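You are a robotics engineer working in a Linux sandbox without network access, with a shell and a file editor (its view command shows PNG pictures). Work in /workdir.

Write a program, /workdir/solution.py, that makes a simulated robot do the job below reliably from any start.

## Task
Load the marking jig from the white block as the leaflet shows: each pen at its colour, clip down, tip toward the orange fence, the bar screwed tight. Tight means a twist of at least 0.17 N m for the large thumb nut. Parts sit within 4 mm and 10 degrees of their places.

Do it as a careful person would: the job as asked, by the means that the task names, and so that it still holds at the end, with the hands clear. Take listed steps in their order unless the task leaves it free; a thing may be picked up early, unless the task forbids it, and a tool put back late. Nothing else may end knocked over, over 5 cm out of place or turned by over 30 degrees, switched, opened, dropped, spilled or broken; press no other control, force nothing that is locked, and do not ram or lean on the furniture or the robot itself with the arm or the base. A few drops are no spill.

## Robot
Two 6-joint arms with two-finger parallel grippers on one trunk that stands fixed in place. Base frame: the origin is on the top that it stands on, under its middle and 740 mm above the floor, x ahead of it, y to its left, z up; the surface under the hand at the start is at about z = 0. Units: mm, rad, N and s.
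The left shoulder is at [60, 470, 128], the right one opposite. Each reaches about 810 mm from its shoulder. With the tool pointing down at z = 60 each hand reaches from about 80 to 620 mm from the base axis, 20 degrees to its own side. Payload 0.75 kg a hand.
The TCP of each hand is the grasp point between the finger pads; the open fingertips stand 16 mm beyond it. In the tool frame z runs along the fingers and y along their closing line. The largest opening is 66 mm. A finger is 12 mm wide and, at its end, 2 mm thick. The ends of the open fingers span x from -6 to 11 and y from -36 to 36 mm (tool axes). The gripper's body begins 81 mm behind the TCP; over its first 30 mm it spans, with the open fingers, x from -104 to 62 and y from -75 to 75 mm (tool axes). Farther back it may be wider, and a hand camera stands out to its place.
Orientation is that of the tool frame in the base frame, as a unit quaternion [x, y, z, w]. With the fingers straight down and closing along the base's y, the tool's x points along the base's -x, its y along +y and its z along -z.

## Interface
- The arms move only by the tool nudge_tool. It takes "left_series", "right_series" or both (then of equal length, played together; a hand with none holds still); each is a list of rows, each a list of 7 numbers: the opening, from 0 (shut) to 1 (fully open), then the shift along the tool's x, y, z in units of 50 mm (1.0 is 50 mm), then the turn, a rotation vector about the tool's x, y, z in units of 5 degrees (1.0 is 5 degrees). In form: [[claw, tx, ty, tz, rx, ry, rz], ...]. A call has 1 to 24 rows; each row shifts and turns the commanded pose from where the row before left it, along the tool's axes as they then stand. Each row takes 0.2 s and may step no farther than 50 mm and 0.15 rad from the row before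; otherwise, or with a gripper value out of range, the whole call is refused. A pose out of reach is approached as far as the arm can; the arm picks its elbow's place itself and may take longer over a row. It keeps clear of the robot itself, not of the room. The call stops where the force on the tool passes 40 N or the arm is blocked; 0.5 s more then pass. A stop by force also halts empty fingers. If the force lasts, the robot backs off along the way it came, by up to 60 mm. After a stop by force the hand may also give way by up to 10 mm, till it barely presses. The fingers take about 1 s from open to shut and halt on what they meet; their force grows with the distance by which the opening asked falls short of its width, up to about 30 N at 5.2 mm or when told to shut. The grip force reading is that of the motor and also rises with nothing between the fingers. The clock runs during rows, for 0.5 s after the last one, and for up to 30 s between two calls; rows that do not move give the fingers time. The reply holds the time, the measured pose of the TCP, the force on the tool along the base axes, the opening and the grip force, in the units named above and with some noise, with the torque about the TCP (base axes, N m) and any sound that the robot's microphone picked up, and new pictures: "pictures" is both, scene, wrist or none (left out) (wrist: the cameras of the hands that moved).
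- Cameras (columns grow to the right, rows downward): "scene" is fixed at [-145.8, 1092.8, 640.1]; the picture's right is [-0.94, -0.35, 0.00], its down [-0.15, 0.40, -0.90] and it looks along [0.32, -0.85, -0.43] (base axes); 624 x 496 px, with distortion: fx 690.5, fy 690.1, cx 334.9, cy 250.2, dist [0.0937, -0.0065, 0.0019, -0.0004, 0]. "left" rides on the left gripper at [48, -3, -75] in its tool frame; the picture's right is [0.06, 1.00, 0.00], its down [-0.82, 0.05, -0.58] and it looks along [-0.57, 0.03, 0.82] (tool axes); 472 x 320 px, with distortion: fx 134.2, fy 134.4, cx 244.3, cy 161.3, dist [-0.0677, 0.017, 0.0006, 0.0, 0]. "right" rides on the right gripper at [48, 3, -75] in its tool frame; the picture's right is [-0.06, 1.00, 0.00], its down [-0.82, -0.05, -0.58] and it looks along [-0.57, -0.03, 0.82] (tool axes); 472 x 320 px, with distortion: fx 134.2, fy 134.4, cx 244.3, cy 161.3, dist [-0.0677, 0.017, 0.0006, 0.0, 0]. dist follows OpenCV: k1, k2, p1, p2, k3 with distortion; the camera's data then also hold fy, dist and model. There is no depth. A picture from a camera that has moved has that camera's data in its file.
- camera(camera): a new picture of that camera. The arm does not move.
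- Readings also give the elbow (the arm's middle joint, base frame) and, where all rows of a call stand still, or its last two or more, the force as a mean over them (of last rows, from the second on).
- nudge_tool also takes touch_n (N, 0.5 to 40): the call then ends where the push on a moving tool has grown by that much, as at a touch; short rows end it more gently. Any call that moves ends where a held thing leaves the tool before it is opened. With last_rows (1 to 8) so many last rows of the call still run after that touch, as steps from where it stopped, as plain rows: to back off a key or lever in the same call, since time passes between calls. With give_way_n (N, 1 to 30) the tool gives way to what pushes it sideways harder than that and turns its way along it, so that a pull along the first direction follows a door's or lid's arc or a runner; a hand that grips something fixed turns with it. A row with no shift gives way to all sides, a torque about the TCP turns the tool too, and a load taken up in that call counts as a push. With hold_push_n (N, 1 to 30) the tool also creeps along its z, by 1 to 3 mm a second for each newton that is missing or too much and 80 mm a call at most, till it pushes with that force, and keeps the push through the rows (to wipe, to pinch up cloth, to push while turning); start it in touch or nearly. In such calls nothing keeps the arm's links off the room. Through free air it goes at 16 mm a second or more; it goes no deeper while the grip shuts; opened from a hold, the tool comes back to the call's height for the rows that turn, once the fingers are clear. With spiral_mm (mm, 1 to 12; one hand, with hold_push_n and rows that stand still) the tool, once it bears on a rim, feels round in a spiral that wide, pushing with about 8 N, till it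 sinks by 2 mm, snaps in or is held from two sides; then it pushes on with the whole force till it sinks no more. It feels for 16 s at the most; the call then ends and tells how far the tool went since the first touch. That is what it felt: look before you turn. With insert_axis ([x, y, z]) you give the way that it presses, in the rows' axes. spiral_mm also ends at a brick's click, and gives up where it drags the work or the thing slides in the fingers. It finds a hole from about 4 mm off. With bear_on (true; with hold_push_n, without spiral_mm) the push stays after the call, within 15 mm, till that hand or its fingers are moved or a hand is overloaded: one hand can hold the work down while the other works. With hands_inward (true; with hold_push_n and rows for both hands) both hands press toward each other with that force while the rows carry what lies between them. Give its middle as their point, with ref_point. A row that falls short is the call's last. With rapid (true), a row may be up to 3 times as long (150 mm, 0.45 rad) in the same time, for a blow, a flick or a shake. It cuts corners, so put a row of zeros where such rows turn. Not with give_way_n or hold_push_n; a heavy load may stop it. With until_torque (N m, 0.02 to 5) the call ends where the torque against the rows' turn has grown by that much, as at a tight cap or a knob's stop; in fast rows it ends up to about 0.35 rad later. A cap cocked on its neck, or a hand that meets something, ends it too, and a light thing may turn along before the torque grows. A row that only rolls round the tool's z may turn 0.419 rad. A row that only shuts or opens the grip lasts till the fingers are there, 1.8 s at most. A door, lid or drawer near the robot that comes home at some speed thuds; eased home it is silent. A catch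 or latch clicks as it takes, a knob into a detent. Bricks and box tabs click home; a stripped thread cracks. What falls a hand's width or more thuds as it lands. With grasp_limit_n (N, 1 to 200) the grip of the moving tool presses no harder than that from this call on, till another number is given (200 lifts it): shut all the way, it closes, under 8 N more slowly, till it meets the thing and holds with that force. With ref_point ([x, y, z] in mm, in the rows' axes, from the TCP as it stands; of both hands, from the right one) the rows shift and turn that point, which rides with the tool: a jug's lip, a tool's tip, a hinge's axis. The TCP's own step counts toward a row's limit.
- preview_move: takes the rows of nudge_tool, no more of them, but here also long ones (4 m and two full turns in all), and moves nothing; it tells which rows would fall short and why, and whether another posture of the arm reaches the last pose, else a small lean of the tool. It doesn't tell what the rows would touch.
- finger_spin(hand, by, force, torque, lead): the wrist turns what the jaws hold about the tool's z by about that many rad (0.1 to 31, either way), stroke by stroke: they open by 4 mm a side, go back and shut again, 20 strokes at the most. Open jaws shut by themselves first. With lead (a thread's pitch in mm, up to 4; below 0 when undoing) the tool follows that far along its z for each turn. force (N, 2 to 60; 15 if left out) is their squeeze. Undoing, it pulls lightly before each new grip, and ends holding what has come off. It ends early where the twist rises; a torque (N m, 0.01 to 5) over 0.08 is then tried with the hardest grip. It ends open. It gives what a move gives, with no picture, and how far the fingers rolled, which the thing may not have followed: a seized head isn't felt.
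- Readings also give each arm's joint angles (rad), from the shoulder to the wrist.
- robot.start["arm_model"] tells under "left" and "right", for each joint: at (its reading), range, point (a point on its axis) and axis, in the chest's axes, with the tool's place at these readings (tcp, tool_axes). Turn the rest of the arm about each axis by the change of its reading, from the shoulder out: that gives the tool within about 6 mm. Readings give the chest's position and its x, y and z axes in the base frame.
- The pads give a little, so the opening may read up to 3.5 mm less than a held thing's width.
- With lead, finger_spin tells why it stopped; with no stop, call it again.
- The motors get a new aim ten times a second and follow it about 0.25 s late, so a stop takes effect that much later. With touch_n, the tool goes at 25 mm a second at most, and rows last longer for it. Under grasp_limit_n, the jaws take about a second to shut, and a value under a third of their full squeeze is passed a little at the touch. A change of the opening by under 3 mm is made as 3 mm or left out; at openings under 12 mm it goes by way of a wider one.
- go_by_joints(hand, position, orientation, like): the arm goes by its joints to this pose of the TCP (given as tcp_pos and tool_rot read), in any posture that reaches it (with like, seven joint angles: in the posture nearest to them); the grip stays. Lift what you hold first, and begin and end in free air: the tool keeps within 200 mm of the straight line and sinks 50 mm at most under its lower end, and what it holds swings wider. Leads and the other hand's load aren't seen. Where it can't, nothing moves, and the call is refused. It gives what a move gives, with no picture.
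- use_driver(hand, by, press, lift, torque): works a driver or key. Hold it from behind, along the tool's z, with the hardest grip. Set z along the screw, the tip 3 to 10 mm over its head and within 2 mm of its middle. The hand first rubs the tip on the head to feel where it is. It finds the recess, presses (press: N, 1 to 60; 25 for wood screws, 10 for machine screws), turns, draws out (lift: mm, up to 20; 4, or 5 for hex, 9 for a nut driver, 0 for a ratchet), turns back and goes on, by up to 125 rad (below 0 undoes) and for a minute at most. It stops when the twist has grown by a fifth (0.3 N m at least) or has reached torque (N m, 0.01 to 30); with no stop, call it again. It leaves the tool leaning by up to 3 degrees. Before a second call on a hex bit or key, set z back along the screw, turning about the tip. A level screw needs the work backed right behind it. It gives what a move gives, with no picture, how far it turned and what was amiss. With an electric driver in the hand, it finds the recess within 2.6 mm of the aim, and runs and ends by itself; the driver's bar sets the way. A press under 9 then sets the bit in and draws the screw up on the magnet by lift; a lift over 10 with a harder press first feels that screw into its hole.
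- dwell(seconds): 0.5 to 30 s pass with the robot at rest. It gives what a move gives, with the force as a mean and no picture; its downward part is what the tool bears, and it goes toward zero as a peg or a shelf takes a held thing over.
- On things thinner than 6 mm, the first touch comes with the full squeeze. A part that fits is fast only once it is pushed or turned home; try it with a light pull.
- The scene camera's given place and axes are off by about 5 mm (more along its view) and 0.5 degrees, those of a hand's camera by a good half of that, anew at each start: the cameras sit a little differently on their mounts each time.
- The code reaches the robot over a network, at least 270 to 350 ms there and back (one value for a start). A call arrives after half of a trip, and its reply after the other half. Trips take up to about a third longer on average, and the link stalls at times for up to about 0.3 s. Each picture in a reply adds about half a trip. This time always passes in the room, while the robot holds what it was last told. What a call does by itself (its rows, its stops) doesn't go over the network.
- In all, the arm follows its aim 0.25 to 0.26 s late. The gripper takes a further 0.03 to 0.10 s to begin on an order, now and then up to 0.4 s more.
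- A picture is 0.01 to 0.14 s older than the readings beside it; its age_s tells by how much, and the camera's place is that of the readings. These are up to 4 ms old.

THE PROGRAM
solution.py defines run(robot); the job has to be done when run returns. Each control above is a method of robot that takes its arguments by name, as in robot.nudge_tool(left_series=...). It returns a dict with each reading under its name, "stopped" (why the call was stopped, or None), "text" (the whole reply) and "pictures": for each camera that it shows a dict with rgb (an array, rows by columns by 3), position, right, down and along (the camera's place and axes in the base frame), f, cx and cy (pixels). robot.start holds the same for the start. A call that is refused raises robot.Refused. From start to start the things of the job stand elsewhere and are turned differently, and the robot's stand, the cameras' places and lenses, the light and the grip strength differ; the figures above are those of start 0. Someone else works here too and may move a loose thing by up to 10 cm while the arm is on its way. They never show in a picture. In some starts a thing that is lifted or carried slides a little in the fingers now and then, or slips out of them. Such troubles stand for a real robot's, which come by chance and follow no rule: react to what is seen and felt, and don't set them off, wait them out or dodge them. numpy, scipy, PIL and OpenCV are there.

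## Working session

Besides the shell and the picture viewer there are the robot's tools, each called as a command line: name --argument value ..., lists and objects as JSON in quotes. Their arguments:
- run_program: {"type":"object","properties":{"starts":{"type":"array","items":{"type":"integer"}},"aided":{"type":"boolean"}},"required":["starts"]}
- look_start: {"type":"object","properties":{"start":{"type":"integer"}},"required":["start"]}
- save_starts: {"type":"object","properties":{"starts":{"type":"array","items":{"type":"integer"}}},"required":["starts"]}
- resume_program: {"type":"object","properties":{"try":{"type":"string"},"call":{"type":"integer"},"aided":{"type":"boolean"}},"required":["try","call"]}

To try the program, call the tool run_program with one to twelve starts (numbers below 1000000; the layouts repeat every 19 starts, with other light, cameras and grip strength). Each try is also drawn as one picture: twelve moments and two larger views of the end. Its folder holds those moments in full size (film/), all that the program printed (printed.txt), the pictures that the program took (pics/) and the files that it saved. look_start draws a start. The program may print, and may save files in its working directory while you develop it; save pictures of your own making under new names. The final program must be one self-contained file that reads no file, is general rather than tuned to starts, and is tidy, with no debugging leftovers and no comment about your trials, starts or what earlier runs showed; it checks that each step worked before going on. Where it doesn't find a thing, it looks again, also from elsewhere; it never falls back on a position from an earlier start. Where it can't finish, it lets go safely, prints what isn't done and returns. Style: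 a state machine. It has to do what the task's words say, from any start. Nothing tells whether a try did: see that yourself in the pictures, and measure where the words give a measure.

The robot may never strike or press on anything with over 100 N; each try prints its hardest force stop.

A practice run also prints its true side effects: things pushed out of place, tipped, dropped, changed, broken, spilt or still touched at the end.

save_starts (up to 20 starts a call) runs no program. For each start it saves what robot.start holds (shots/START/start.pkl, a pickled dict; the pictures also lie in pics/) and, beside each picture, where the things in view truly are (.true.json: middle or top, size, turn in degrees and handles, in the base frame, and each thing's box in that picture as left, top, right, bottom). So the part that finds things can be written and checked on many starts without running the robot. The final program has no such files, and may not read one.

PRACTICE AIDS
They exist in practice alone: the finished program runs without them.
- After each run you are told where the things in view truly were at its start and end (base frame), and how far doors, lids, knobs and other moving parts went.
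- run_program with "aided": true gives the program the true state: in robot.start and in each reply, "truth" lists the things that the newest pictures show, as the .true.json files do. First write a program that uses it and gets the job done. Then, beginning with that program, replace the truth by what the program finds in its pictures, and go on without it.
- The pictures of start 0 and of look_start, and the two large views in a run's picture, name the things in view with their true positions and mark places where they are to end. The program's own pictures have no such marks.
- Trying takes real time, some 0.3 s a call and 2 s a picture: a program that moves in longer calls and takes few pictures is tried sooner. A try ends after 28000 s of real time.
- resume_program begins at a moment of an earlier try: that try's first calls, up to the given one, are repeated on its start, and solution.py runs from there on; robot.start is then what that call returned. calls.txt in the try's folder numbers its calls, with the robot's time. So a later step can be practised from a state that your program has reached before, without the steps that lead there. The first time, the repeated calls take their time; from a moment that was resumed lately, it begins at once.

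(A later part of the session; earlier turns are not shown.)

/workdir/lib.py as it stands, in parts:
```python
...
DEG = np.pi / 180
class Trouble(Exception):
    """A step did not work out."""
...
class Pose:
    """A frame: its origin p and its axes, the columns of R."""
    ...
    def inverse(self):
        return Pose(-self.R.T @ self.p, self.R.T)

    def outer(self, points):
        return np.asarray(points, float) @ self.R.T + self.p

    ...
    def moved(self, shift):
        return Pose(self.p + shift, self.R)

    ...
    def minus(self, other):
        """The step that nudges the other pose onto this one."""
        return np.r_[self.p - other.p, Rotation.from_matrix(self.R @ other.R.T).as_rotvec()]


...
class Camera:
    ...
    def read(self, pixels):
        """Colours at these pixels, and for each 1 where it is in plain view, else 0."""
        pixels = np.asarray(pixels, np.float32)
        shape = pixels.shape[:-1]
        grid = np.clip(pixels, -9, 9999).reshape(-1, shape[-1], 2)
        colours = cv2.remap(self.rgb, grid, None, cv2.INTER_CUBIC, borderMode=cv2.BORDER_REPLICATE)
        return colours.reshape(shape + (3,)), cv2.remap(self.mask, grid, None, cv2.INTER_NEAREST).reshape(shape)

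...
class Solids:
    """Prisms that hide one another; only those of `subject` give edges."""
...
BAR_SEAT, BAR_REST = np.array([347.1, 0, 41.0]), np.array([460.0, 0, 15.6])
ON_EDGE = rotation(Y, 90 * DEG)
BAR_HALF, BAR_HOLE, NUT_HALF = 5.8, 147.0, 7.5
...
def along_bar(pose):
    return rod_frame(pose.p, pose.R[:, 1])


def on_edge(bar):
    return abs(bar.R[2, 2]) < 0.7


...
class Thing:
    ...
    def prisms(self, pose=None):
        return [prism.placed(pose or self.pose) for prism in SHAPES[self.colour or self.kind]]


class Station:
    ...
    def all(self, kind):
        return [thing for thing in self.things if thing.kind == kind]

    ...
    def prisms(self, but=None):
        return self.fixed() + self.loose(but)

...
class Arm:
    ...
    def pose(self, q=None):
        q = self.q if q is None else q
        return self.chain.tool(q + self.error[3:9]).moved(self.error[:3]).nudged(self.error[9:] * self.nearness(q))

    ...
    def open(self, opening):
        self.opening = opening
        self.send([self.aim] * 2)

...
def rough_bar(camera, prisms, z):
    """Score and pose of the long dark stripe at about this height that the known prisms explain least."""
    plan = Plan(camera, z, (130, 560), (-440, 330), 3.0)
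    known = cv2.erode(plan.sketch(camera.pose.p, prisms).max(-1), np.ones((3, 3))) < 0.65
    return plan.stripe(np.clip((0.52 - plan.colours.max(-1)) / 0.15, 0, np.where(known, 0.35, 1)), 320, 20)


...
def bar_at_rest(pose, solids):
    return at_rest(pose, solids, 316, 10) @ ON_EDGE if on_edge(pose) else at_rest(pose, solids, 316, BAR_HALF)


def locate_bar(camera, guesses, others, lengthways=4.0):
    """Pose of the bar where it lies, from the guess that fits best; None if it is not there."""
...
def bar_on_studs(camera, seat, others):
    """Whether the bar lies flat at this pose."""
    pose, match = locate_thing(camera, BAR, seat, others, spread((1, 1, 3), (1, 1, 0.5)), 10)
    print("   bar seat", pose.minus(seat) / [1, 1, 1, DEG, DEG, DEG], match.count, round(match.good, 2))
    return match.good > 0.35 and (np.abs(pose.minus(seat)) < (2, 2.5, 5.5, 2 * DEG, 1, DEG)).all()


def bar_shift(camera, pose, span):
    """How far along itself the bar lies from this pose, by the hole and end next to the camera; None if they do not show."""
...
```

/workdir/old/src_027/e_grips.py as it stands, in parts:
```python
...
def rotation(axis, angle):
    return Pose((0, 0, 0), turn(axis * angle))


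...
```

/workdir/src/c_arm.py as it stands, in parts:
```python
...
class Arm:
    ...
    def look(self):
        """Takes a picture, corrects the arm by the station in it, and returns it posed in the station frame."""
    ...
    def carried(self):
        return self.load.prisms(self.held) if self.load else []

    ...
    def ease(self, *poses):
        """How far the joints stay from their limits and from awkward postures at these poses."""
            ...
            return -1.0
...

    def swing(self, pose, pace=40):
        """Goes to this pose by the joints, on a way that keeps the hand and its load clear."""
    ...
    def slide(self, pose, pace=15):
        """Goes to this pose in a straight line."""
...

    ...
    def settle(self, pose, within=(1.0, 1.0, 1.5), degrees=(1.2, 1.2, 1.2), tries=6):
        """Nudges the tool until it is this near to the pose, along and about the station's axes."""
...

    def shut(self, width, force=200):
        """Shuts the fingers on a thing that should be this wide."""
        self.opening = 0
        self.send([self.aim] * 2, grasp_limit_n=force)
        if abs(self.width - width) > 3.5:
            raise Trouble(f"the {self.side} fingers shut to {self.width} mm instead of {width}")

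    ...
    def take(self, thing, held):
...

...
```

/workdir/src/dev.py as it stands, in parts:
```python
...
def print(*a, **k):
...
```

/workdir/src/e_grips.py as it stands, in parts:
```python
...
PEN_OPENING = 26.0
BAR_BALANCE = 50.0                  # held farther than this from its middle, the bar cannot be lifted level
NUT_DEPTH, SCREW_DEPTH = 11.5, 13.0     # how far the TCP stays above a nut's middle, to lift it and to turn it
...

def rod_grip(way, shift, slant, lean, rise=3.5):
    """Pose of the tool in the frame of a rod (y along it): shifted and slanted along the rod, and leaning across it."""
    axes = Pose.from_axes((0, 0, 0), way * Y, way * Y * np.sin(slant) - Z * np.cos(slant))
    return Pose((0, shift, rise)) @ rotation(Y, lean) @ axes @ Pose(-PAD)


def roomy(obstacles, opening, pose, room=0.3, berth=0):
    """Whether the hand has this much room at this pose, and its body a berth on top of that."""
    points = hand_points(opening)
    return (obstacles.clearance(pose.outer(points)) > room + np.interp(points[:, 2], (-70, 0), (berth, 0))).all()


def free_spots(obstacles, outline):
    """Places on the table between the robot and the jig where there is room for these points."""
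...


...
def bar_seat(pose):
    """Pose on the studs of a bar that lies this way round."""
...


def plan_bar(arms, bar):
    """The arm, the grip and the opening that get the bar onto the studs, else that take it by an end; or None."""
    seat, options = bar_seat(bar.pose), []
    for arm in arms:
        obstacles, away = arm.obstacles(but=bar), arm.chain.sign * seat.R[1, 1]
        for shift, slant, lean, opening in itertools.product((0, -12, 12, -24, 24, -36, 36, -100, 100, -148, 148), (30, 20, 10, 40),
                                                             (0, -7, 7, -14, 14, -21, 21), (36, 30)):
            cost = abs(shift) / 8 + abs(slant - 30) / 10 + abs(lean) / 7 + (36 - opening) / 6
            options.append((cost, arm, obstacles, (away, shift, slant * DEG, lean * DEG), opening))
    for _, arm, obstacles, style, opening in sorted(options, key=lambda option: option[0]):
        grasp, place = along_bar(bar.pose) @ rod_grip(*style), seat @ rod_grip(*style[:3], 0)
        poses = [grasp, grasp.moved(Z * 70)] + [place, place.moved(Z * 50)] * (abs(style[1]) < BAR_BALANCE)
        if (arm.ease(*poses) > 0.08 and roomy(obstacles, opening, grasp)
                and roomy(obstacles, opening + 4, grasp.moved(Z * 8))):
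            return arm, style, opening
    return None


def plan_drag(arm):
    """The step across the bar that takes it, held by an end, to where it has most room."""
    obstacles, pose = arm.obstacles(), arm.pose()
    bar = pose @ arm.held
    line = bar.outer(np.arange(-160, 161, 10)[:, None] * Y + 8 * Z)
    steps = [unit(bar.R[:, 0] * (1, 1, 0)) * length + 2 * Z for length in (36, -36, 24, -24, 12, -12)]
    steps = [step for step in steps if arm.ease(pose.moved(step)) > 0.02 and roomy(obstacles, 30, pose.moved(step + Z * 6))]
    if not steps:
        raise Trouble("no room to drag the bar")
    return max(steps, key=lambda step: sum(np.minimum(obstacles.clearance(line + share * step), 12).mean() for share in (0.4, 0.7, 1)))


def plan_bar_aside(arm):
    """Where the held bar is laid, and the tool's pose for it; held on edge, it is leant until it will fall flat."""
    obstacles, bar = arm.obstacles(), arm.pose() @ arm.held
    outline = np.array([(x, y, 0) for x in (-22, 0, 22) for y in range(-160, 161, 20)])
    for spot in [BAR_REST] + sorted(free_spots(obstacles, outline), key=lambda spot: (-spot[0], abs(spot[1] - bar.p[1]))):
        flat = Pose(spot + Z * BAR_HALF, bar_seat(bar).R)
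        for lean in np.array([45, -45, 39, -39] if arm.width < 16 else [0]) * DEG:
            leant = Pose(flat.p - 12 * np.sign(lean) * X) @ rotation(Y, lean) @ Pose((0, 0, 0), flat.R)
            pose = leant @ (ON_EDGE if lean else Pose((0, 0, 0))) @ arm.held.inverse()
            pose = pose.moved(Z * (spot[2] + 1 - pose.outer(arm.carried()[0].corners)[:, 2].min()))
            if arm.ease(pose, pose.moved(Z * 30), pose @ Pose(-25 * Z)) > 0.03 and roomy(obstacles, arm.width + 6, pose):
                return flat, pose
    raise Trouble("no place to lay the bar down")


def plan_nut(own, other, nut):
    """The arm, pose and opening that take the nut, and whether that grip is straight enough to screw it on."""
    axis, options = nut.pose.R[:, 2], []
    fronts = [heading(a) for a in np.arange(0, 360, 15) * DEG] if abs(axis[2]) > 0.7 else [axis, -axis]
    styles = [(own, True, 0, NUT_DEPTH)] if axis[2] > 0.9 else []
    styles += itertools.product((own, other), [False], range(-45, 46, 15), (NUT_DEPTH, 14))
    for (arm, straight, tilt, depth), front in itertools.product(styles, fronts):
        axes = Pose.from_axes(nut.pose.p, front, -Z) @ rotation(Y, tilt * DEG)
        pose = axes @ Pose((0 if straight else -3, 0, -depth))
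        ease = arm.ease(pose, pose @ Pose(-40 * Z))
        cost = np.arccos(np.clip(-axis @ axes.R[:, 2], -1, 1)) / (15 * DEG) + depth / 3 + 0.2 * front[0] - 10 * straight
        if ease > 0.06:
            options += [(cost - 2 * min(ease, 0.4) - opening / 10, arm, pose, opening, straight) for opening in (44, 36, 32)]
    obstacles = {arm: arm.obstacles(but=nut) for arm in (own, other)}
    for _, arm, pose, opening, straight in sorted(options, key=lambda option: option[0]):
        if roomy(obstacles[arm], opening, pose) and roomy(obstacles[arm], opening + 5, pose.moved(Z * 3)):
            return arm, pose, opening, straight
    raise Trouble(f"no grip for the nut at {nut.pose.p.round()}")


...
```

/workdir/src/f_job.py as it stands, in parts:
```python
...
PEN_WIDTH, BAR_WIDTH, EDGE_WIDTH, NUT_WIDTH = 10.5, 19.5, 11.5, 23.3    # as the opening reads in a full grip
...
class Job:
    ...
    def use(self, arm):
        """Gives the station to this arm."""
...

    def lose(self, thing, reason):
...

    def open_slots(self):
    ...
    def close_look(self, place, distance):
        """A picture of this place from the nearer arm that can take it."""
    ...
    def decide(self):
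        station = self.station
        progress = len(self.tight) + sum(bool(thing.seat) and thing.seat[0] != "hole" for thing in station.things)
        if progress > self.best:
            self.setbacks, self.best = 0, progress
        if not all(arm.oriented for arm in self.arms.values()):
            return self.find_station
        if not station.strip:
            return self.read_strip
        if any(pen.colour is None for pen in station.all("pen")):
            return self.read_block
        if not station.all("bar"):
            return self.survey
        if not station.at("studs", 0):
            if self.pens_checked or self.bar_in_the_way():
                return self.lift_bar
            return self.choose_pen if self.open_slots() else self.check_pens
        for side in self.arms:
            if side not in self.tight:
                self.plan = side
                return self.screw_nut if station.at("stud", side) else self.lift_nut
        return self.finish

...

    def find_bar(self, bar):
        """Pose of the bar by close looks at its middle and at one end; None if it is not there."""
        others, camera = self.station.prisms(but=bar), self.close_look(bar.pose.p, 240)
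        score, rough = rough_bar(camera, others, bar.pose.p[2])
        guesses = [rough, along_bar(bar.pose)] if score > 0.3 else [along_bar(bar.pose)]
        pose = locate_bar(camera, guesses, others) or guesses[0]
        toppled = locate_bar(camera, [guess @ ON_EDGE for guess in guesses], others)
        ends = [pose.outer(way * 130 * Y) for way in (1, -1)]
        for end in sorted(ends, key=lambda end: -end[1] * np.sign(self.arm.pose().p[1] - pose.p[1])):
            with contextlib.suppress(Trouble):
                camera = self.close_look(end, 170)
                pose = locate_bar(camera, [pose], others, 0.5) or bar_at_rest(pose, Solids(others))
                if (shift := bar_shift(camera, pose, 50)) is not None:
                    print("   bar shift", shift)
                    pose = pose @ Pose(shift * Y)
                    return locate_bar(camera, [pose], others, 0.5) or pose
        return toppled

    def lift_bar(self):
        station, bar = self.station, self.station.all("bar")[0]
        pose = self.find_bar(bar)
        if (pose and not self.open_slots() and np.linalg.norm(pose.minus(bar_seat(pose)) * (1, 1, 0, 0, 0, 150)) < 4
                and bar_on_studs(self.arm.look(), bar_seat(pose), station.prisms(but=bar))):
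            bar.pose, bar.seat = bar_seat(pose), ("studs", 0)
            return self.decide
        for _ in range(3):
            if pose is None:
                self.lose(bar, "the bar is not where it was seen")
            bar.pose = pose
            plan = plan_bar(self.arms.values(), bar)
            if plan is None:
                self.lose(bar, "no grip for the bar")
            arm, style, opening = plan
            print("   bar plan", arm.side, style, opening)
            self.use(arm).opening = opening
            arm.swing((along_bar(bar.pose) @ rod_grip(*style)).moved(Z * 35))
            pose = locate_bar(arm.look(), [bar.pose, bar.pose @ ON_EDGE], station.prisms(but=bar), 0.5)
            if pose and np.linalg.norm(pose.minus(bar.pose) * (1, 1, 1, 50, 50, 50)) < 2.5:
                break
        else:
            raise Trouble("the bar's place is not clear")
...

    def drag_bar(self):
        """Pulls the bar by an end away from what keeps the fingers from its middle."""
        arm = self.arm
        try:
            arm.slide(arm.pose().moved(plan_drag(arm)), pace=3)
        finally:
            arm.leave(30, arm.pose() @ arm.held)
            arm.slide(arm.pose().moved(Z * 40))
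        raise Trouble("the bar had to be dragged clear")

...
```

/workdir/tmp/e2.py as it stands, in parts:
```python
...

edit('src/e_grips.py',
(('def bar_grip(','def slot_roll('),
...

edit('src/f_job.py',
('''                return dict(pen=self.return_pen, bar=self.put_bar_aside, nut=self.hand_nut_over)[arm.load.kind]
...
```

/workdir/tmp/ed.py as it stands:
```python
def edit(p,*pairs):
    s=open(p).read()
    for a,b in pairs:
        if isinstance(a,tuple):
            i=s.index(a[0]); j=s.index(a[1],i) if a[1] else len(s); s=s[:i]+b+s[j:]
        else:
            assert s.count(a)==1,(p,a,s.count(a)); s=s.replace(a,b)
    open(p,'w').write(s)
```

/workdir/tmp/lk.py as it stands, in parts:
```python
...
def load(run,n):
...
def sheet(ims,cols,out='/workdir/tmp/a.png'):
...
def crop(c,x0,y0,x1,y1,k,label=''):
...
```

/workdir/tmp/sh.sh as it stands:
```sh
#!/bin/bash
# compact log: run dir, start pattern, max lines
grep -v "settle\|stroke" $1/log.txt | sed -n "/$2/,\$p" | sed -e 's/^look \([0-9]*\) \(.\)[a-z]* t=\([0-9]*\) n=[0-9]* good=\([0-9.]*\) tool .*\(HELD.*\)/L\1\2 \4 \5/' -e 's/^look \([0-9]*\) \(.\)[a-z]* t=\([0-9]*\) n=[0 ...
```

View /workdir/tmp/a.png

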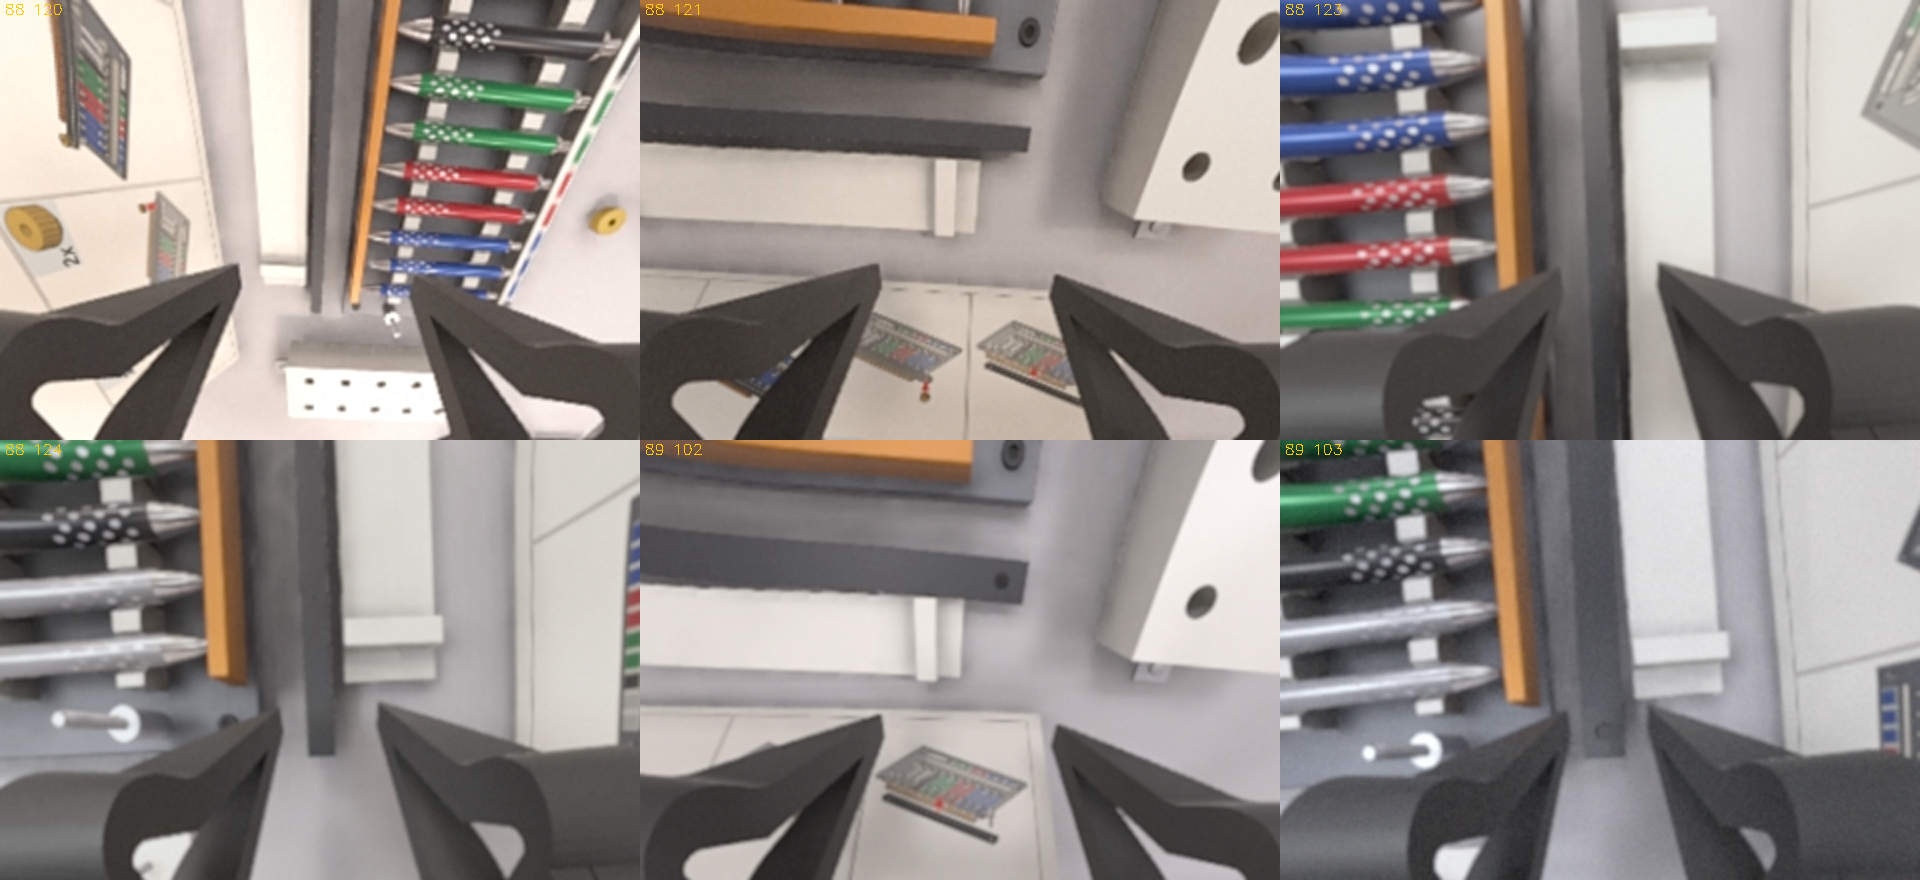

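```bash
cd /workdir && echo "#### 86"; tmp/sh.sh runs/030_start86 "TEST DROP grey" 60 ; echo "#### 87";  tmp/sh.sh runs/030_start87 "TEST DROP grey" 110
```

```text
#### 86
lay_pen: TEST DROP grey row 19 at [363. -53. 86.] [ 0.96 0.19 -0.2 ] w 0.0
== recover t 637.2 9|the pen has slipped out of the left hand
== search_pens t 650.9 9|L64l 0.88|L65l 0.87|L66l 0.92|L67l 0.79|L68l 0.89|L69l 0.88|L70l 0.96|L71l 0.84|L72l 0.87| stripe 0.53 [476.75 -12.07 20. ] 90| stripe 0.48 [275.61 227.4 20. ] 178| stripe 0.47 [328.25 205.43 20. ] 0|L73l 0.88| stripe 0.83 [478.75 -10.07 20. ] 90| stripe 0.73 [501.25 -13.07 20. ] 90| stripe 0.5 [519.25 9.43 20. ] 90| pen grey [np.float64(0.3), np.float64(0.37)] [472.11 -10.19 31.19] [-0. -1. 0.01] grey| pen grey [np.float64(0.41), np.float64(0.39)] [501.84 -21.82 0.39] [ 0.01 1. -0.03] black| pen grey [np.float64(0.44), np.float64(0.45)] [517.04 -20.74 4.09] [ 0.01 -1. -0. ] grey|L74l 0.88| stripe 0.26 [308.57 233.52 20. ] 178| stripe 0.23 [349.99 130.01 20. ] 178| stripe 0.1 [257.83 284.82 20. ] 178| pen grey [np.float64(0.22), np.float64(0.22)] [307.07 230.69 52.17] [-1. -0.01 0.01] grey| pen grey [np.float64(0.0), np.float64(0.0)] [375.11 127.31 43.45] [-1. -0.02 0.04] None|L75l 0.84| stripe 0.59 [299.85 109.61 20. ] 2| stripe 0.21 [348.62 237.5 20. ] 178| stripe 0.19 [313. 130.18 20. ] 0| pen grey [np.float64(0.55), np.float64(0.0)] [306.82 97.76 38.69] [1. 0.05 0.08] blue| pen grey [np.float64(0.18), np.float64(0.19)] [354.31 231.25 47.31] [ 1. 0.01 -0.04] grey| pen grey [np.float64(0.64), np.float64(0.61)] [311.03 123.21 37.11] [1. 0.01 0.07] blue|L76l 0.88| stripe 0.47 [315.15 33.79 20. ] 0| stripe 0.36 [316.65 60.79 20. ] 0| stripe 0.34 [320.14 94.86 20. ] 160|L77l 0.84| stripe 0.4 [316.4 -62.46 20. ] 0| stripe 0.37 [343.4 -32.46 20.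 ] 0| stripe 0.28 [301.4 120.54 20. ] 0| pen grey [np.float64(0.41), np.float64(0.4)] [299.2 -69.67 31.02] [ 0.99 -0.16 0.02] grey| pen grey [np.float64(0.57), np.float64(0.53)] [335.43 -37.29 26.39] [0.97 0.09 0.23] green| pen grey [np.float64(0.82), np.float64(0.65)] [313.38 116.68 29.88] [ 1. 0.03 -0.04] blue|L78l 0.86| stripe 0.43 [316.72 -34.03 20. ] 2| stripe 0.33 [319.98 -11.44 20. ] 4| stripe 0.25 [299.7 13.12 20. ] 178| pen grey [np.float64(0.72), np.float64(0.49)] [312.46 -36.94 39. ] [ 0.99 -0.03 -0.12] green| pen grey [np.float64(0.65), np.float64(0.51)] [310.77 -11.4 40.15] [ 1. -0. -0.09] green| pen grey [np.float64(0.68), np.float64(0.89)] [312.26 12.42 26.98] [ 1. -0. 0.01] red|L79l 0.85| stripe 0.34 [315.39 21.11 20. ] 0| stripe 0.26 [318.39 -5.89 20. ] 0| stripe 0.18 [326.07 59.19 20. ] 24| pen grey [np.float64(0.77), np.float64(0.55)] [312.31 13.12 29.59] [ 1. -0.03 -0.05] red| pen grey [np.float64(0.53), np.float64(0.52)] [308.91 -4.32 42.07] [1. 0.05 0.07] green|
#### 87
lay_pen: TEST DROP grey row 1 at [ 308. -115. 53.] [1. 0.01 0.01] w 0.0
== recover t 803.2 9|the pen has slipped out of the left hand
== search_pens t 817.0 9|L85l 0.90|L86l 0.86|L87l 0.89|L88l 0.80|L89l 0.90|L90l 0.89|L91l 0.94|L92l 0.81|L93l 0.87| stripe 0.47 [275.47 227.5 20. ] 178| stripe 0.34 [ 294.81 -113.92 20. ] 22| stripe 0.36 [ 341.85 -115.01 20. ] 20|L94l 0.88| stripe 0.27 [270.73 127.15 20. ] 6| stripe 0.27 [308.17 229.88 20. ] 2| stripe 0.09 [256.2 284.98 20. ] 178| pen grey [np.float64(0.48), np.float64(0.52)] [291.95 129.39 34.17] [-0.99 -0.08 0.12] black| pen grey [np.float64(0.25), np.float64(0.25)] [309.67 230.57 56.71] [ 1. 0.02 -0.09] grey|L95r 0.87| stripe 0.43 [291.79 -73.82 20. ] 94| stripe 0.36 [249.51 -72.23 20. ] 96| stripe 0.26 [365.53 -74.68 20. ] 94| pen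 grey [np.float64(0.46), np.float64(0.42)] [288.67 -57.28 19.96] [0. 0.98 0.21] black| pen grey [np.float64(0.0), np.float64(0.34)] [247.18 -52.97 33.67] [-0.02 -0.98 -0.19] black| pen grey [np.float64(0.47), np.float64(0.43)] [347.81 -70.47 23.09] [-0.05 1. 0.02] grey|L96r 0.79| stripe 0.54 [404.67 -72.56 20. ] 92| stripe 0.39 [295.19 -74.88 20. ] 92| stripe 0.35 [361.15 -72.58 20. ] 92| pen grey [np.float64(0.58), np.float64(0.48)] [404.62 -73.84 12.2 ] [-0.04 1. 0.07] black| pen grey [np.float64(0.0), np.float64(0.0)] [293.76 -62.74 32.68] [0.09 0.89 0.44] black| pen grey [np.float64(0.48), np.float64(0.5)] [358.72 -61.36 35.1 ] [ 0.01 -0.97 -0.24] black|L97l 0.90| stripe 0.44 [318.52 98.41 20. ] 0| stripe 0.41 [297.26 62.44 20. ] 178| stripe 0.4 [317.02 33.91 20. ] 0|L98l 0.89| stripe 0.38 [321.27 20.16 20. ] 0| stripe 0.27 [320.8 41.14 20. ] 4| stripe 0.2 [321.64 66.76 20. ] 6| pen grey [np.float64(0.7), np.float64(0.61)] [306.92 16.56 35.74] [0.99 0.04 0.11] red| pen grey [np.float64(0.76), np.float64(0.7)] [307.15 40.55 33.63] [0.99 0.03 0.11] red| pen grey [np.float64(0.81), np.float64(0.57)] [312.52 65.07 28.71] [ 1. -0. 0.] blue|L99l 0.87| stripe 0.49 [316.51 -32.31 20. ] 0| stripe 0.38 [318.55 -8.54 20. ] 4| stripe 0.24 [319.51 21.69 20. ] 0| pen grey [np.float64(0.62), np.float64(0.6)] [314.44 -34.27 36.09] [ 0.97 -0.13 -0.18] green| pen grey [np.float64(0.47), np.float64(0.55)] [320.74 -4.02 24.5 ] [-0.99 -0.13 0.07] black| pen grey [np.float64(0.86), np.float64(0.61)] [312.23 12.51 28.05] [ 1. -0. 0.02] red|L100l 0.86| stripe 0.41 [343.77 -32.34 20. ] 0| stripe 0.27 [360.27 53.16 20. ] 90| stripe 0.24 [288.27 119.16 20. ] 0| pen grey [np.float64(0.64), np.float64(0.55)] [330.53 -32.7 36.95] [ 1. -0.04 -0.05] green| pen grey [np.float64(0.59), np.float64(0.68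)] [345.83 56.24 35.51] [-0.02 -0.99 0.13] grey
== lift_stray t 917.5 9| stray plan right [-1. 0. 0.52 0. 2.5 ] 26.0|L101r 0.87| pen grey [np.float64(0.66), np.float64(0.61)] [347.04 40.64 35.45] [-0. -1. -0.07] grey| stray plan left [ 1. 12. 0.52 0. 0.5 ] 26.0|L102l 0.88| pen grey [np.float64(0.58), np.float64(0.69)] [346.99 37.48 40.05] [0. 0.97 0.23] red| stray plan right [1. 0. 0.52 0. 2.5 ] 26.0|L103r 0.87| pen grey [np.float64(0.65), np.float64(0.57)] [347.18 36.59 36.77] [0. 0.97 0.24] red|lift_stray: the right fingers shut to 0.0 mm instead of 12.0
== recover t 967.1 9
== lift_stray t 978.2 9| stray plan right [1. 0. 0.52 0. 4.5 ] 26.0|L104r 0.89| pen grey [np.float64(0.63), np.float64(0.61)] [347.2 35.05 39.67] [0.01 0.98 0.2 ] red|lift_stray: the right fingers shut to 0.0 mm instead of 12.0
== recover t 991.8 9
== lift_stray t 1003.2 9| stray plan right [1. 0. 0.52 0. 0.5 ] 26.0|L105r 0.87| pen grey [np.float64(0.59), np.float64(0.61)] [347.28 33.79 47.26] [ 0.01 -0.98 0.17] grey| stray plan left [1. 0. 0.52 0. 0.5 ] 26.0|L106l 0.83| pen grey [np.float64(0.64), np.float64(0.62)] [347.03 16.49 43.16] [ 0.01 -0.99 0.13] grey| stray plan left [1. 0. 0.52 0. 0.5 ] 26.0|L107l 0.84| pen grey [np.float64(0.7), np.float64(0.67)] [346.97 12.98 38.7 ] [ 0.01 -1. -0.09] red|lift_stray: the place of the grey pen is not clear
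== recover t 1027.0 9
== turn_pen t 1039.6 9|L108l 0.91| top 7 170 0.73 0.02 [ -0.5 0. 134. ] 0.99|L109l 0.89| top 7 261 0.44 0.02 [ -0.5 0.5 134. ] 0.99
== lift_pen t 1064.6 9|L110l 0.78|L111l 0.93
== lay_pen t 1082.0 9|L112l 0.90 HELD pen [-1.18 -0.02 0.58] tilt 89 yaw 46.0| hold [ 1.1 0. -1.98] 1.4 0.77|L113l 0.91 HELD pen [-2.46 -0.09 2.57] tilt 85 yaw -5.0| hold [-1.19 -0. 0.3 ] -2.0 0.62|L114l 0.89| seat 9 [ 8.96 -5.13 1.32 -0.02 -1.24 -2.32] 0.71 grey grey|L115l 0.85| seat 9 [ 0.15 0.63 -0.06 -0. -0.38 -1.39] 0.56 grey grey
== lift_stray t 1118.7 9| stray plan left [1. 0. 0.52 0. 2.5 ] 26.0|L116l 0.84|
```

```bash
cd /workdir && python3 - <<'E'
import sys; sys.path.insert(0,'tmp')
from lk import *
ims=[]
for s,n in ((86,72),(86,79),(86,80),(87,93),(87,95),(87,114)):
    d=load(f'runs/030_start{s}',n); c=d['camera']
    ims.append(crop(c,80,0,400,220,2,f'{s} {n}')); print([(t['centre'],t['yaw'],t['tilt']) for t in d['truth'] if 'pen' in t['name'] and t['centre'][1]<-50 and t['centre'][1]>-200 or 'leaf' in t['name']])
sheet(ims,3)
E
```

```text
[(array([351., -77.,  38.]), 86.0, 105)]
[(array([351., -77.,  38.]), 86.0, 105), (array([619.,  30., 133.]), -90.0, 0)]
[(array([351., -77.,  38.]), 86.0, 105)]
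[(array([ 308., -118.,   28.]), -77.0, 88)]
[(array([ 308., -118.,   28.]), -77.0, 88)]
[(array([ 311., -117.,   27.]), 90.0, 90), (array([ 314., -117.,   39.]), -93.0, 90)]
```

View /workdir/tmp/a.png

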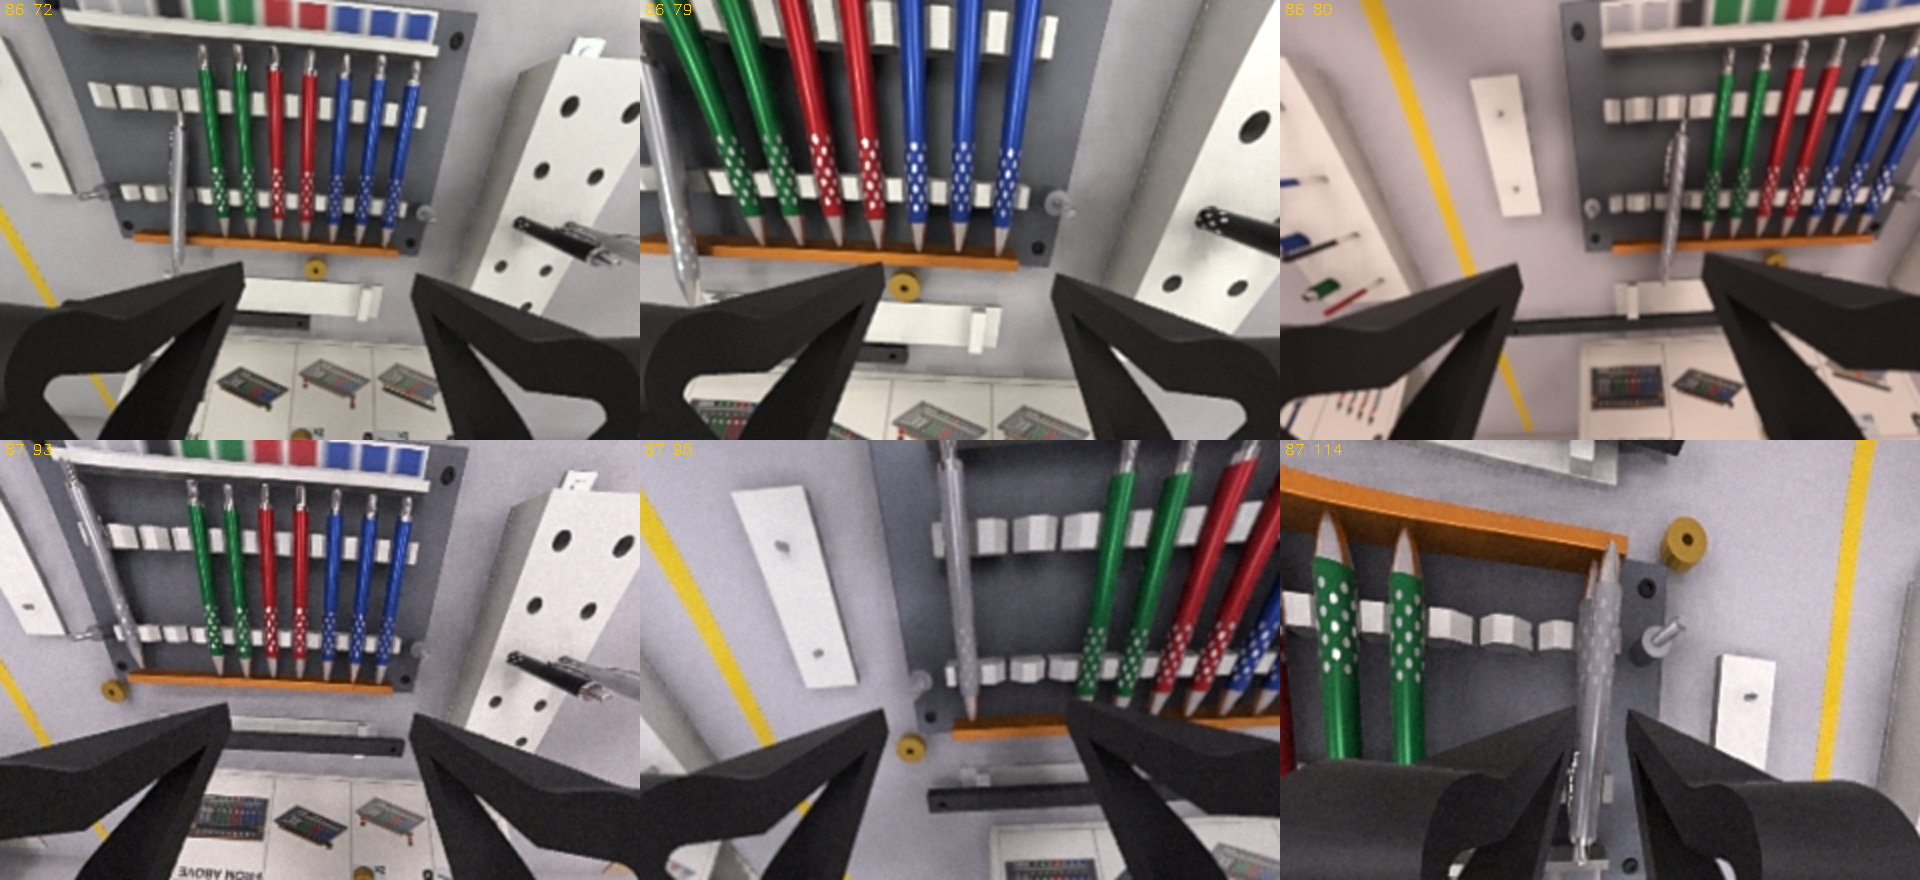

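```bash
cd /workdir && cat tmp/t11.py | head -30; cat > tmp/t20.py <<'E'
import sys; sys.path.insert(0,'tmp')
from lk import *
import os
out=[]
for d in sorted(glob.glob('runs/0*_start*')):
    if not os.path.exists(d+'/log.txt'): continue
    log=open(d+'/log.txt').read()
    if 'search_pens' not in log: continue
    state=None; n=[]
    for l in log.split('\n'):
        if l.startswith('=='): state=l.split()[1]
        if l.startswith('look') and state in ('search_pens','lift_stray'):
            k=int(l.split()[1])
            try: D=load(d,k)
            except Exception as e: continue
            if 'things' not in D: continue
            if D['width']<60 and state=='search_pens': continue
            st=[]
            for t in D['truth']:
                if 'thick pen' not in t['name']: continue
                c=t['centre']
                if any(np.linalg.norm((p-c)[:2])<7 and abs(p[2]-c[2])<7 and seat for kind,p,R,col,seat in D['things'] if kind=='pen'): continue
                st.append((c,t['yaw'],t['tilt']))
            missing=list(Counter(D['strip'])-Counter(col for kind,p,R,col,seat in D['things'] if kind=='pen' and seat))
            out.append((d,k,state,st,missing,D['camera'].pose.p))
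pickle.dump(out,open('tmp/strays.pkl','wb'))
from collections import defaultdict
g=defaultdict(list)
for d,k,state,st,missing,p in out:
    g[(d[5:],tuple(missing),tuple((tuple(c.round(-1)),) for c,y,t in st))].append(k)
for k,v in g.items():
    if k[2]: print(k[0],k[1],[tuple(map(int,c[0])) for c in k[2]],len(v))
print(len(out))
E
python3 tmp/t20.py
```

```text
import sys; sys.path.insert(0,'/workdir'); sys.path.insert(0,'/workdir/tmp')
from lk import *
import lib; lib.print=lambda *a,**k:None
def station_of(d):
    st=Station(); st.strip=d['strip']; st.things=[Thing(k,Pose(p,R),c,s) for k,p,R,c,s in d['things'] if k!='bar']; return st
def rough2(camera, prisms, z, cap):
    plan = Plan(camera, z, (130, 560), (-440, 330), 3.0)
    known = cv2.erode(plan.sketch(camera.pose.p, prisms).max(-1), np.ones((3, 3))) < 0.65
    dark = np.clip((0.52 - plan.colours.max(-1)) / 0.15, 0, np.where(known, cap, 1))
    return plan.stripe(dark, 320, 20)
def sections(run,state):
    out=[];cur=None
    for l in open(run+"/log.txt"):
        if l.startswith("=="): cur=[] if l.split()[1]==state else None; out+= [cur] if cur is not None else []
        elif l.startswith("look") and cur is not None: cur.append(int(l.split()[1]))
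    return out
def truebar(ds):
    for d in ds:
        for t in d['truth']:
            if 'bar' in t['name']: return t
if __name__=='__main__':
  for run in sorted(glob.glob("runs/025_*")+glob.glob("runs/02[01]_*")):
    for sec in sections(run,'survey')[:3]:
        ds=[load(run,n) for n in sec]; t=truebar(ds)
        if not t: continue
        res=[]
        for d in ds:
            s,p=rough2(d['camera'],station_of(d).prisms(),20,0.35)
            e=p.inner(t['centre']); res.append(f"{s:.2f}({e[0]:.0f},{e[1]:.0f})")
        print(run[5:],t['centre'],*res)
019_start48 ('blue',) [(140, 250, 0)] 22
019_start48 ('grey',) [(400, 20, 10)] 2
019_start49 ('blue',) [(310, 60, 30)] 4
019_start49 ('blue',) [(370, 140, 30)] 4
019_start49 ('blue',) [(360, 140, 30)] 4
019_start50 ('blue',) [(410, 160, 0)] 4
019_start50 ('blue',) [(340, 180, 0)] 2
019_start51 ('blue',) [(420, 120, 0)] 3
019_start51 ('blue',) [(250, 270, 90)] 101
019_start51 ('green',) [(320, 100, 20), (420, 340, 30)] 31
019_start51 ('green',) [(320, 100, 20), (410, 130, 0)] 2
020_start59 ('blue',) [(390, 230, 80)] 48
020_start63 ('grey',) [(410, 370, 0)] 14
030_start84 ('blue',) [(370, 180, 10)] 3
030_start85 ('red',) [(280, 180, 20)] 3
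030_start86 ('grey',) [(350, -80, 40)] 26
030_start87 ('green',) [(310, -40, 30)] 3
030_start87 ('grey',) [(310, -120, 30)] 15
030_start87 ('grey',) [(310, -120, 40)] 41
030_start88 ('blue',) [(260, 100, 40)] 6
338
```

```bash
cd /workdir && python3 - <<'E'
import sys; sys.path.insert(0,'tmp')
from ed import edit
edit('src/e_grips.py',
 (("def plan_bar(arms, bar):", "def plan_drag(arm):"), '''def plan_bar(arms, bar):
    """The arm, the grip and the opening that take the bar: if possible deep and near its middle; None if there are none."""
    seat, options = bar_seat(bar.pose), []
    for arm in arms:
        obstacles, away = arm.obstacles(but=bar), arm.chain.sign * seat.R[1, 1]
        for shift, slant, lean, rise, opening in itertools.product(
                (0, -12, 12, -24, 24, -36, 36, -100, 100, -148, 148), (30, 20, 10, 40), (0, -7, 7, -14, 14, -21, 21),
                (BAR_RISE, 8), (36, 30)):
            cost = abs(shift) / 8 + abs(slant - 30) / 10 + abs(lean) / 7 + (36 - opening) / 6 + rise
            options.append((cost, arm, obstacles, (away, shift, slant * DEG, lean * DEG, rise), opening))
    for _, arm, obstacles, style, opening in sorted(options, key=lambda option: option[0]):
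        grasp, place = along_bar(bar.pose) @ rod_grip(*style), seat @ squared_grip(*style)
        poses = [grasp, grasp.moved(Z * 70)]
        if abs(style[1]) < BAR_BALANCE:
            poses += [place, place.moved(Z * 50)]
        if (arm.ease(*poses) > 0.08 and roomy(obstacles, opening, grasp)
                and roomy(obstacles, opening + 4, grasp.moved(Z * 8))):
            return arm, style, opening
    return None


'''),
 ("def rod_grip(way, shift, slant, lean, rise=3.5):", "def rod_grip(way, shift, slant, lean, rise):"),
 ('''def roomy(''', '''def squared_grip(way, shift, slant, _, rise):
    """The same grip once the fingers have rolled a flat-sided rod to their lean."""
    return rod_grip(way, shift, slant, 0, rise)


def roomy('''),
 ("BAR_BALANCE = 50.0 ", "BAR_RISE = 3.5                      # how far that point stays above the bar's middle in a deep grip\nBAR_BALANCE = 50.0 "),
 (("def plan_bar_aside(arm):", "def plan_nut(own"), '''def plan_bar_aside(arm):
    """Where the held bar is laid, and the tool's pose for it; held on edge, it is leant to fall flat where there is room."""
    obstacles, bar, edgeways = arm.obstacles(), arm.pose() @ arm.held, arm.width < 16
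    outline = np.array([(x, y, 0) for x in (-22, 0, 22) for y in range(-160, 161, 20)])
    spots = [BAR_REST] + sorted(free_spots(obstacles, outline), key=lambda spot: (-spot[0], abs(spot[1] - bar.p[1])))
    options = list(itertools.product(spots, np.array([45, -45, 39, -39]) * DEG)) if edgeways else []
    for spot, lean in options + [(spot, 0) for spot in spots]:
        flat = Pose(spot + Z * BAR_HALF, bar_seat(bar).R)
        leant = Pose(flat.p - 12 * np.sign(lean) * X) @ rotation(Y, lean) @ Pose((0, 0, 0), flat.R)
        pose = (leant @ ON_EDGE if edgeways else leant) @ arm.held.inverse()
        pose = pose.moved(Z * (spot[2] + 1 - pose.outer(arm.carried()[0].corners)[:, 2].min()))
        if arm.ease(pose, pose.moved(Z * 30), pose @ Pose(-25 * Z)) > 0.03 and roomy(obstacles, arm.width + 6, pose):
            return flat, pose
    raise Trouble("no place to lay the bar down")


'''))
edit('src/c_arm.py', ('''    def shut(self, width, force=200):
        """Shuts the fingers on a thing that should be this wide."""''', '''    def shut(self, *widths, force=200):
        """Shuts the fingers on a thing that should have one of these widths."""'''),
 ('''        if abs(self.width - width) > 3.5:
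            raise Trouble(f"the {self.side} fingers shut to {self.width} mm instead of {width}")''',
  '''        if min(abs(self.width - width) for width in widths) > 3.5:
            raise Trouble(f"the {self.side} fingers shut to {self.width} mm instead of {widths[0]}")'''))
edit('src/f_job.py',
 (("    def find_bar(self, bar):", "    def drag_bar(self):"), '''    def find_bar(self, bar):
        """Pose of the bar by close looks (None if it is not there), and whether a hole has shown that it lies flat."""
        others, camera = self.station.prisms(but=bar), self.close_look(bar.pose.p, 240)
        score, rough = rough_bar(camera, others, bar.pose.p[2])
        guesses = [rough, along_bar(bar.pose)] if score > 0.3 else [along_bar(bar.pose)]
        flat, edgeways = (locate_bar(camera, poses, others) for poses in (guesses, [guess @ ON_EDGE for guess in guesses]))
        pose = flat or guesses[0]
        ends = [pose.outer(way * 130 * Y) for way in (1, -1)]
        for end in sorted(ends, key=lambda end: -end[1] * np.sign(self.arm.pose().p[1] - pose.p[1])):
            with contextlib.suppress(Trouble):
                camera = self.close_look(end, 170)
                pose = locate_bar(camera, [pose], others, 0.5) or bar_at_rest(pose, Solids(others))
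                if (shift := bar_shift(camera, pose, 50)) is not None:
                    print("   bar shift", shift)
                    pose = pose @ Pose(shift * Y)
                    return locate_bar(camera, [pose], others, 0.5) or pose, True
        return edgeways or flat or (bar_at_rest(rough, Solids(others)) if score > 0.5 else None), False

    def reach_for_bar(self):
        """Finds the bar and brings the open fingers over it; where a last look keeps failing, they feel for it."""
        station, bar = self.station, self.station.all("bar")[0]
        pose, clear = self.find_bar(bar)
        if (clear and not self.open_slots() and np.linalg.norm(pose.minus(bar_seat(pose)) * (1, 1, 0, 0, 0, 150)) < 4
                and bar_on_studs(self.arm.look(), bar_seat(pose), station.prisms(but=bar))):
            bar.pose, bar.seat = bar_seat(pose), ("studs", 0)
            return self.decide
        for _ in range(3):
            if pose is None:
                self.lose(bar, "the bar is not where it was seen")
            bar.pose = pose
            plan = plan_bar(self.arms.values(), bar)
            if plan is None:
                self.lose(bar, "no grip for the bar")
            arm, style, opening = plan
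            print("   bar plan", arm.side, np.array(style), opening)
            self.use(arm).opening = opening
            arm.swing((along_bar(bar.pose) @ rod_grip(*style)).moved(Z * 35))
            pose = locate_bar(arm.look(), [bar.pose, bar.pose @ ON_EDGE], station.prisms(but=bar), 0.5)
            steady = pose and np.linalg.norm(pose.minus(bar.pose) * (1, 1, 1, 50, 50, 50)) < 2.5
            if steady or self.setbacks > 1:
                bar.pose = pose if steady else bar.pose
                self.thing, self.plan = bar, (style, clear and steady and style[4] == BAR_RISE)
                return self.lift_bar
        raise Trouble("the bar's place is not clear")

    def lift_bar(self):
        """Lifts the bar; unless it is known to lie flat and deep in the fingers, only to lay it aside."""
        arm, bar, (style, sure) = self.arm, self.thing, self.plan
        grasp, axis = along_bar(bar.pose) @ rod_grip(*style), along_bar(bar.pose)
        arm.slide(grasp, pace=6)
        arm.settle(grasp)
        arm.shut(BAR_WIDTH, EDGE_WIDTH)
        edgeways = arm.width < 16
        middle = Pose(4 * Z * (int(edgeways) - int(on_edge(bar.pose))))
        arm.take(bar, squared_grip(*style).inverse() @ (middle @ ON_EDGE if edgeways else middle))
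        self.plan = bar_seat(axis)
        if abs(style[1]) > BAR_BALANCE:
            return self.drag_bar
        arm.slide(arm.pose().moved(Z * 70), pace=8)
        return self.lay_bar if self.pens_checked and sure and not edgeways else self.put_bar_aside

'''),
 ("""                return self.lift_bar
            return self.choose_pen""", """                return self.reach_for_bar
            return self.choose_pen"""),
 ("""        grasp, axis = along_bar(bar.pose) @ rod_grip(*style), along_bar(bar.pose)
""", """        grasp = along_bar(bar.pose) @ rod_grip(*style)
"""), ("self.plan = bar_seat(axis)", "self.plan = bar_seat(bar.pose)"))
E
grep -n "rod_grip(" src/*.py | grep -v "^src/x"; grep -n "rough_pens" src/[a-f]*.py
```

```text
src/e_grips.py:24:def rod_grip(way, shift, slant, lean, rise):
src/e_grips.py:32:    return rod_grip(way, shift, slant, 0, rise)
src/e_grips.py:92:        grasp, place = along_bar(bar.pose) @ rod_grip(*style), seat @ squared_grip(*style)
src/e_grips.py:181:        grasp = along_pen(pen.pose) @ rod_grip(*style)
src/e_grips.py:198:            pose, grasp = pen @ held.inverse(), along_pen(pen) @ rod_grip(1, 0, 30 * DEG, 0, 0)
src/f_job.py:425:            arm.swing((along_pen(pen.pose) @ rod_grip(*style)).moved(Z * 40))
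src/f_job.py:434:        grasp = along_pen(pose) @ rod_grip(*style)
src/f_job.py:516:            arm.swing((along_bar(bar.pose) @ rod_grip(*style)).moved(Z * 35))
src/f_job.py:528:        grasp = along_bar(bar.pose) @ rod_grip(*style)
src/d_sight.py:315:def rough_pens(camera, prisms, middle, span):
src/f_job.py:400:            for stripe in rough_pens(camera, station.prisms(), camera.pose.p, 220) if camera else []:
src/f_job.py:412:            for stripe, colour in itertools.product(rough_pens(camera, prisms, place, 100), colours):
```

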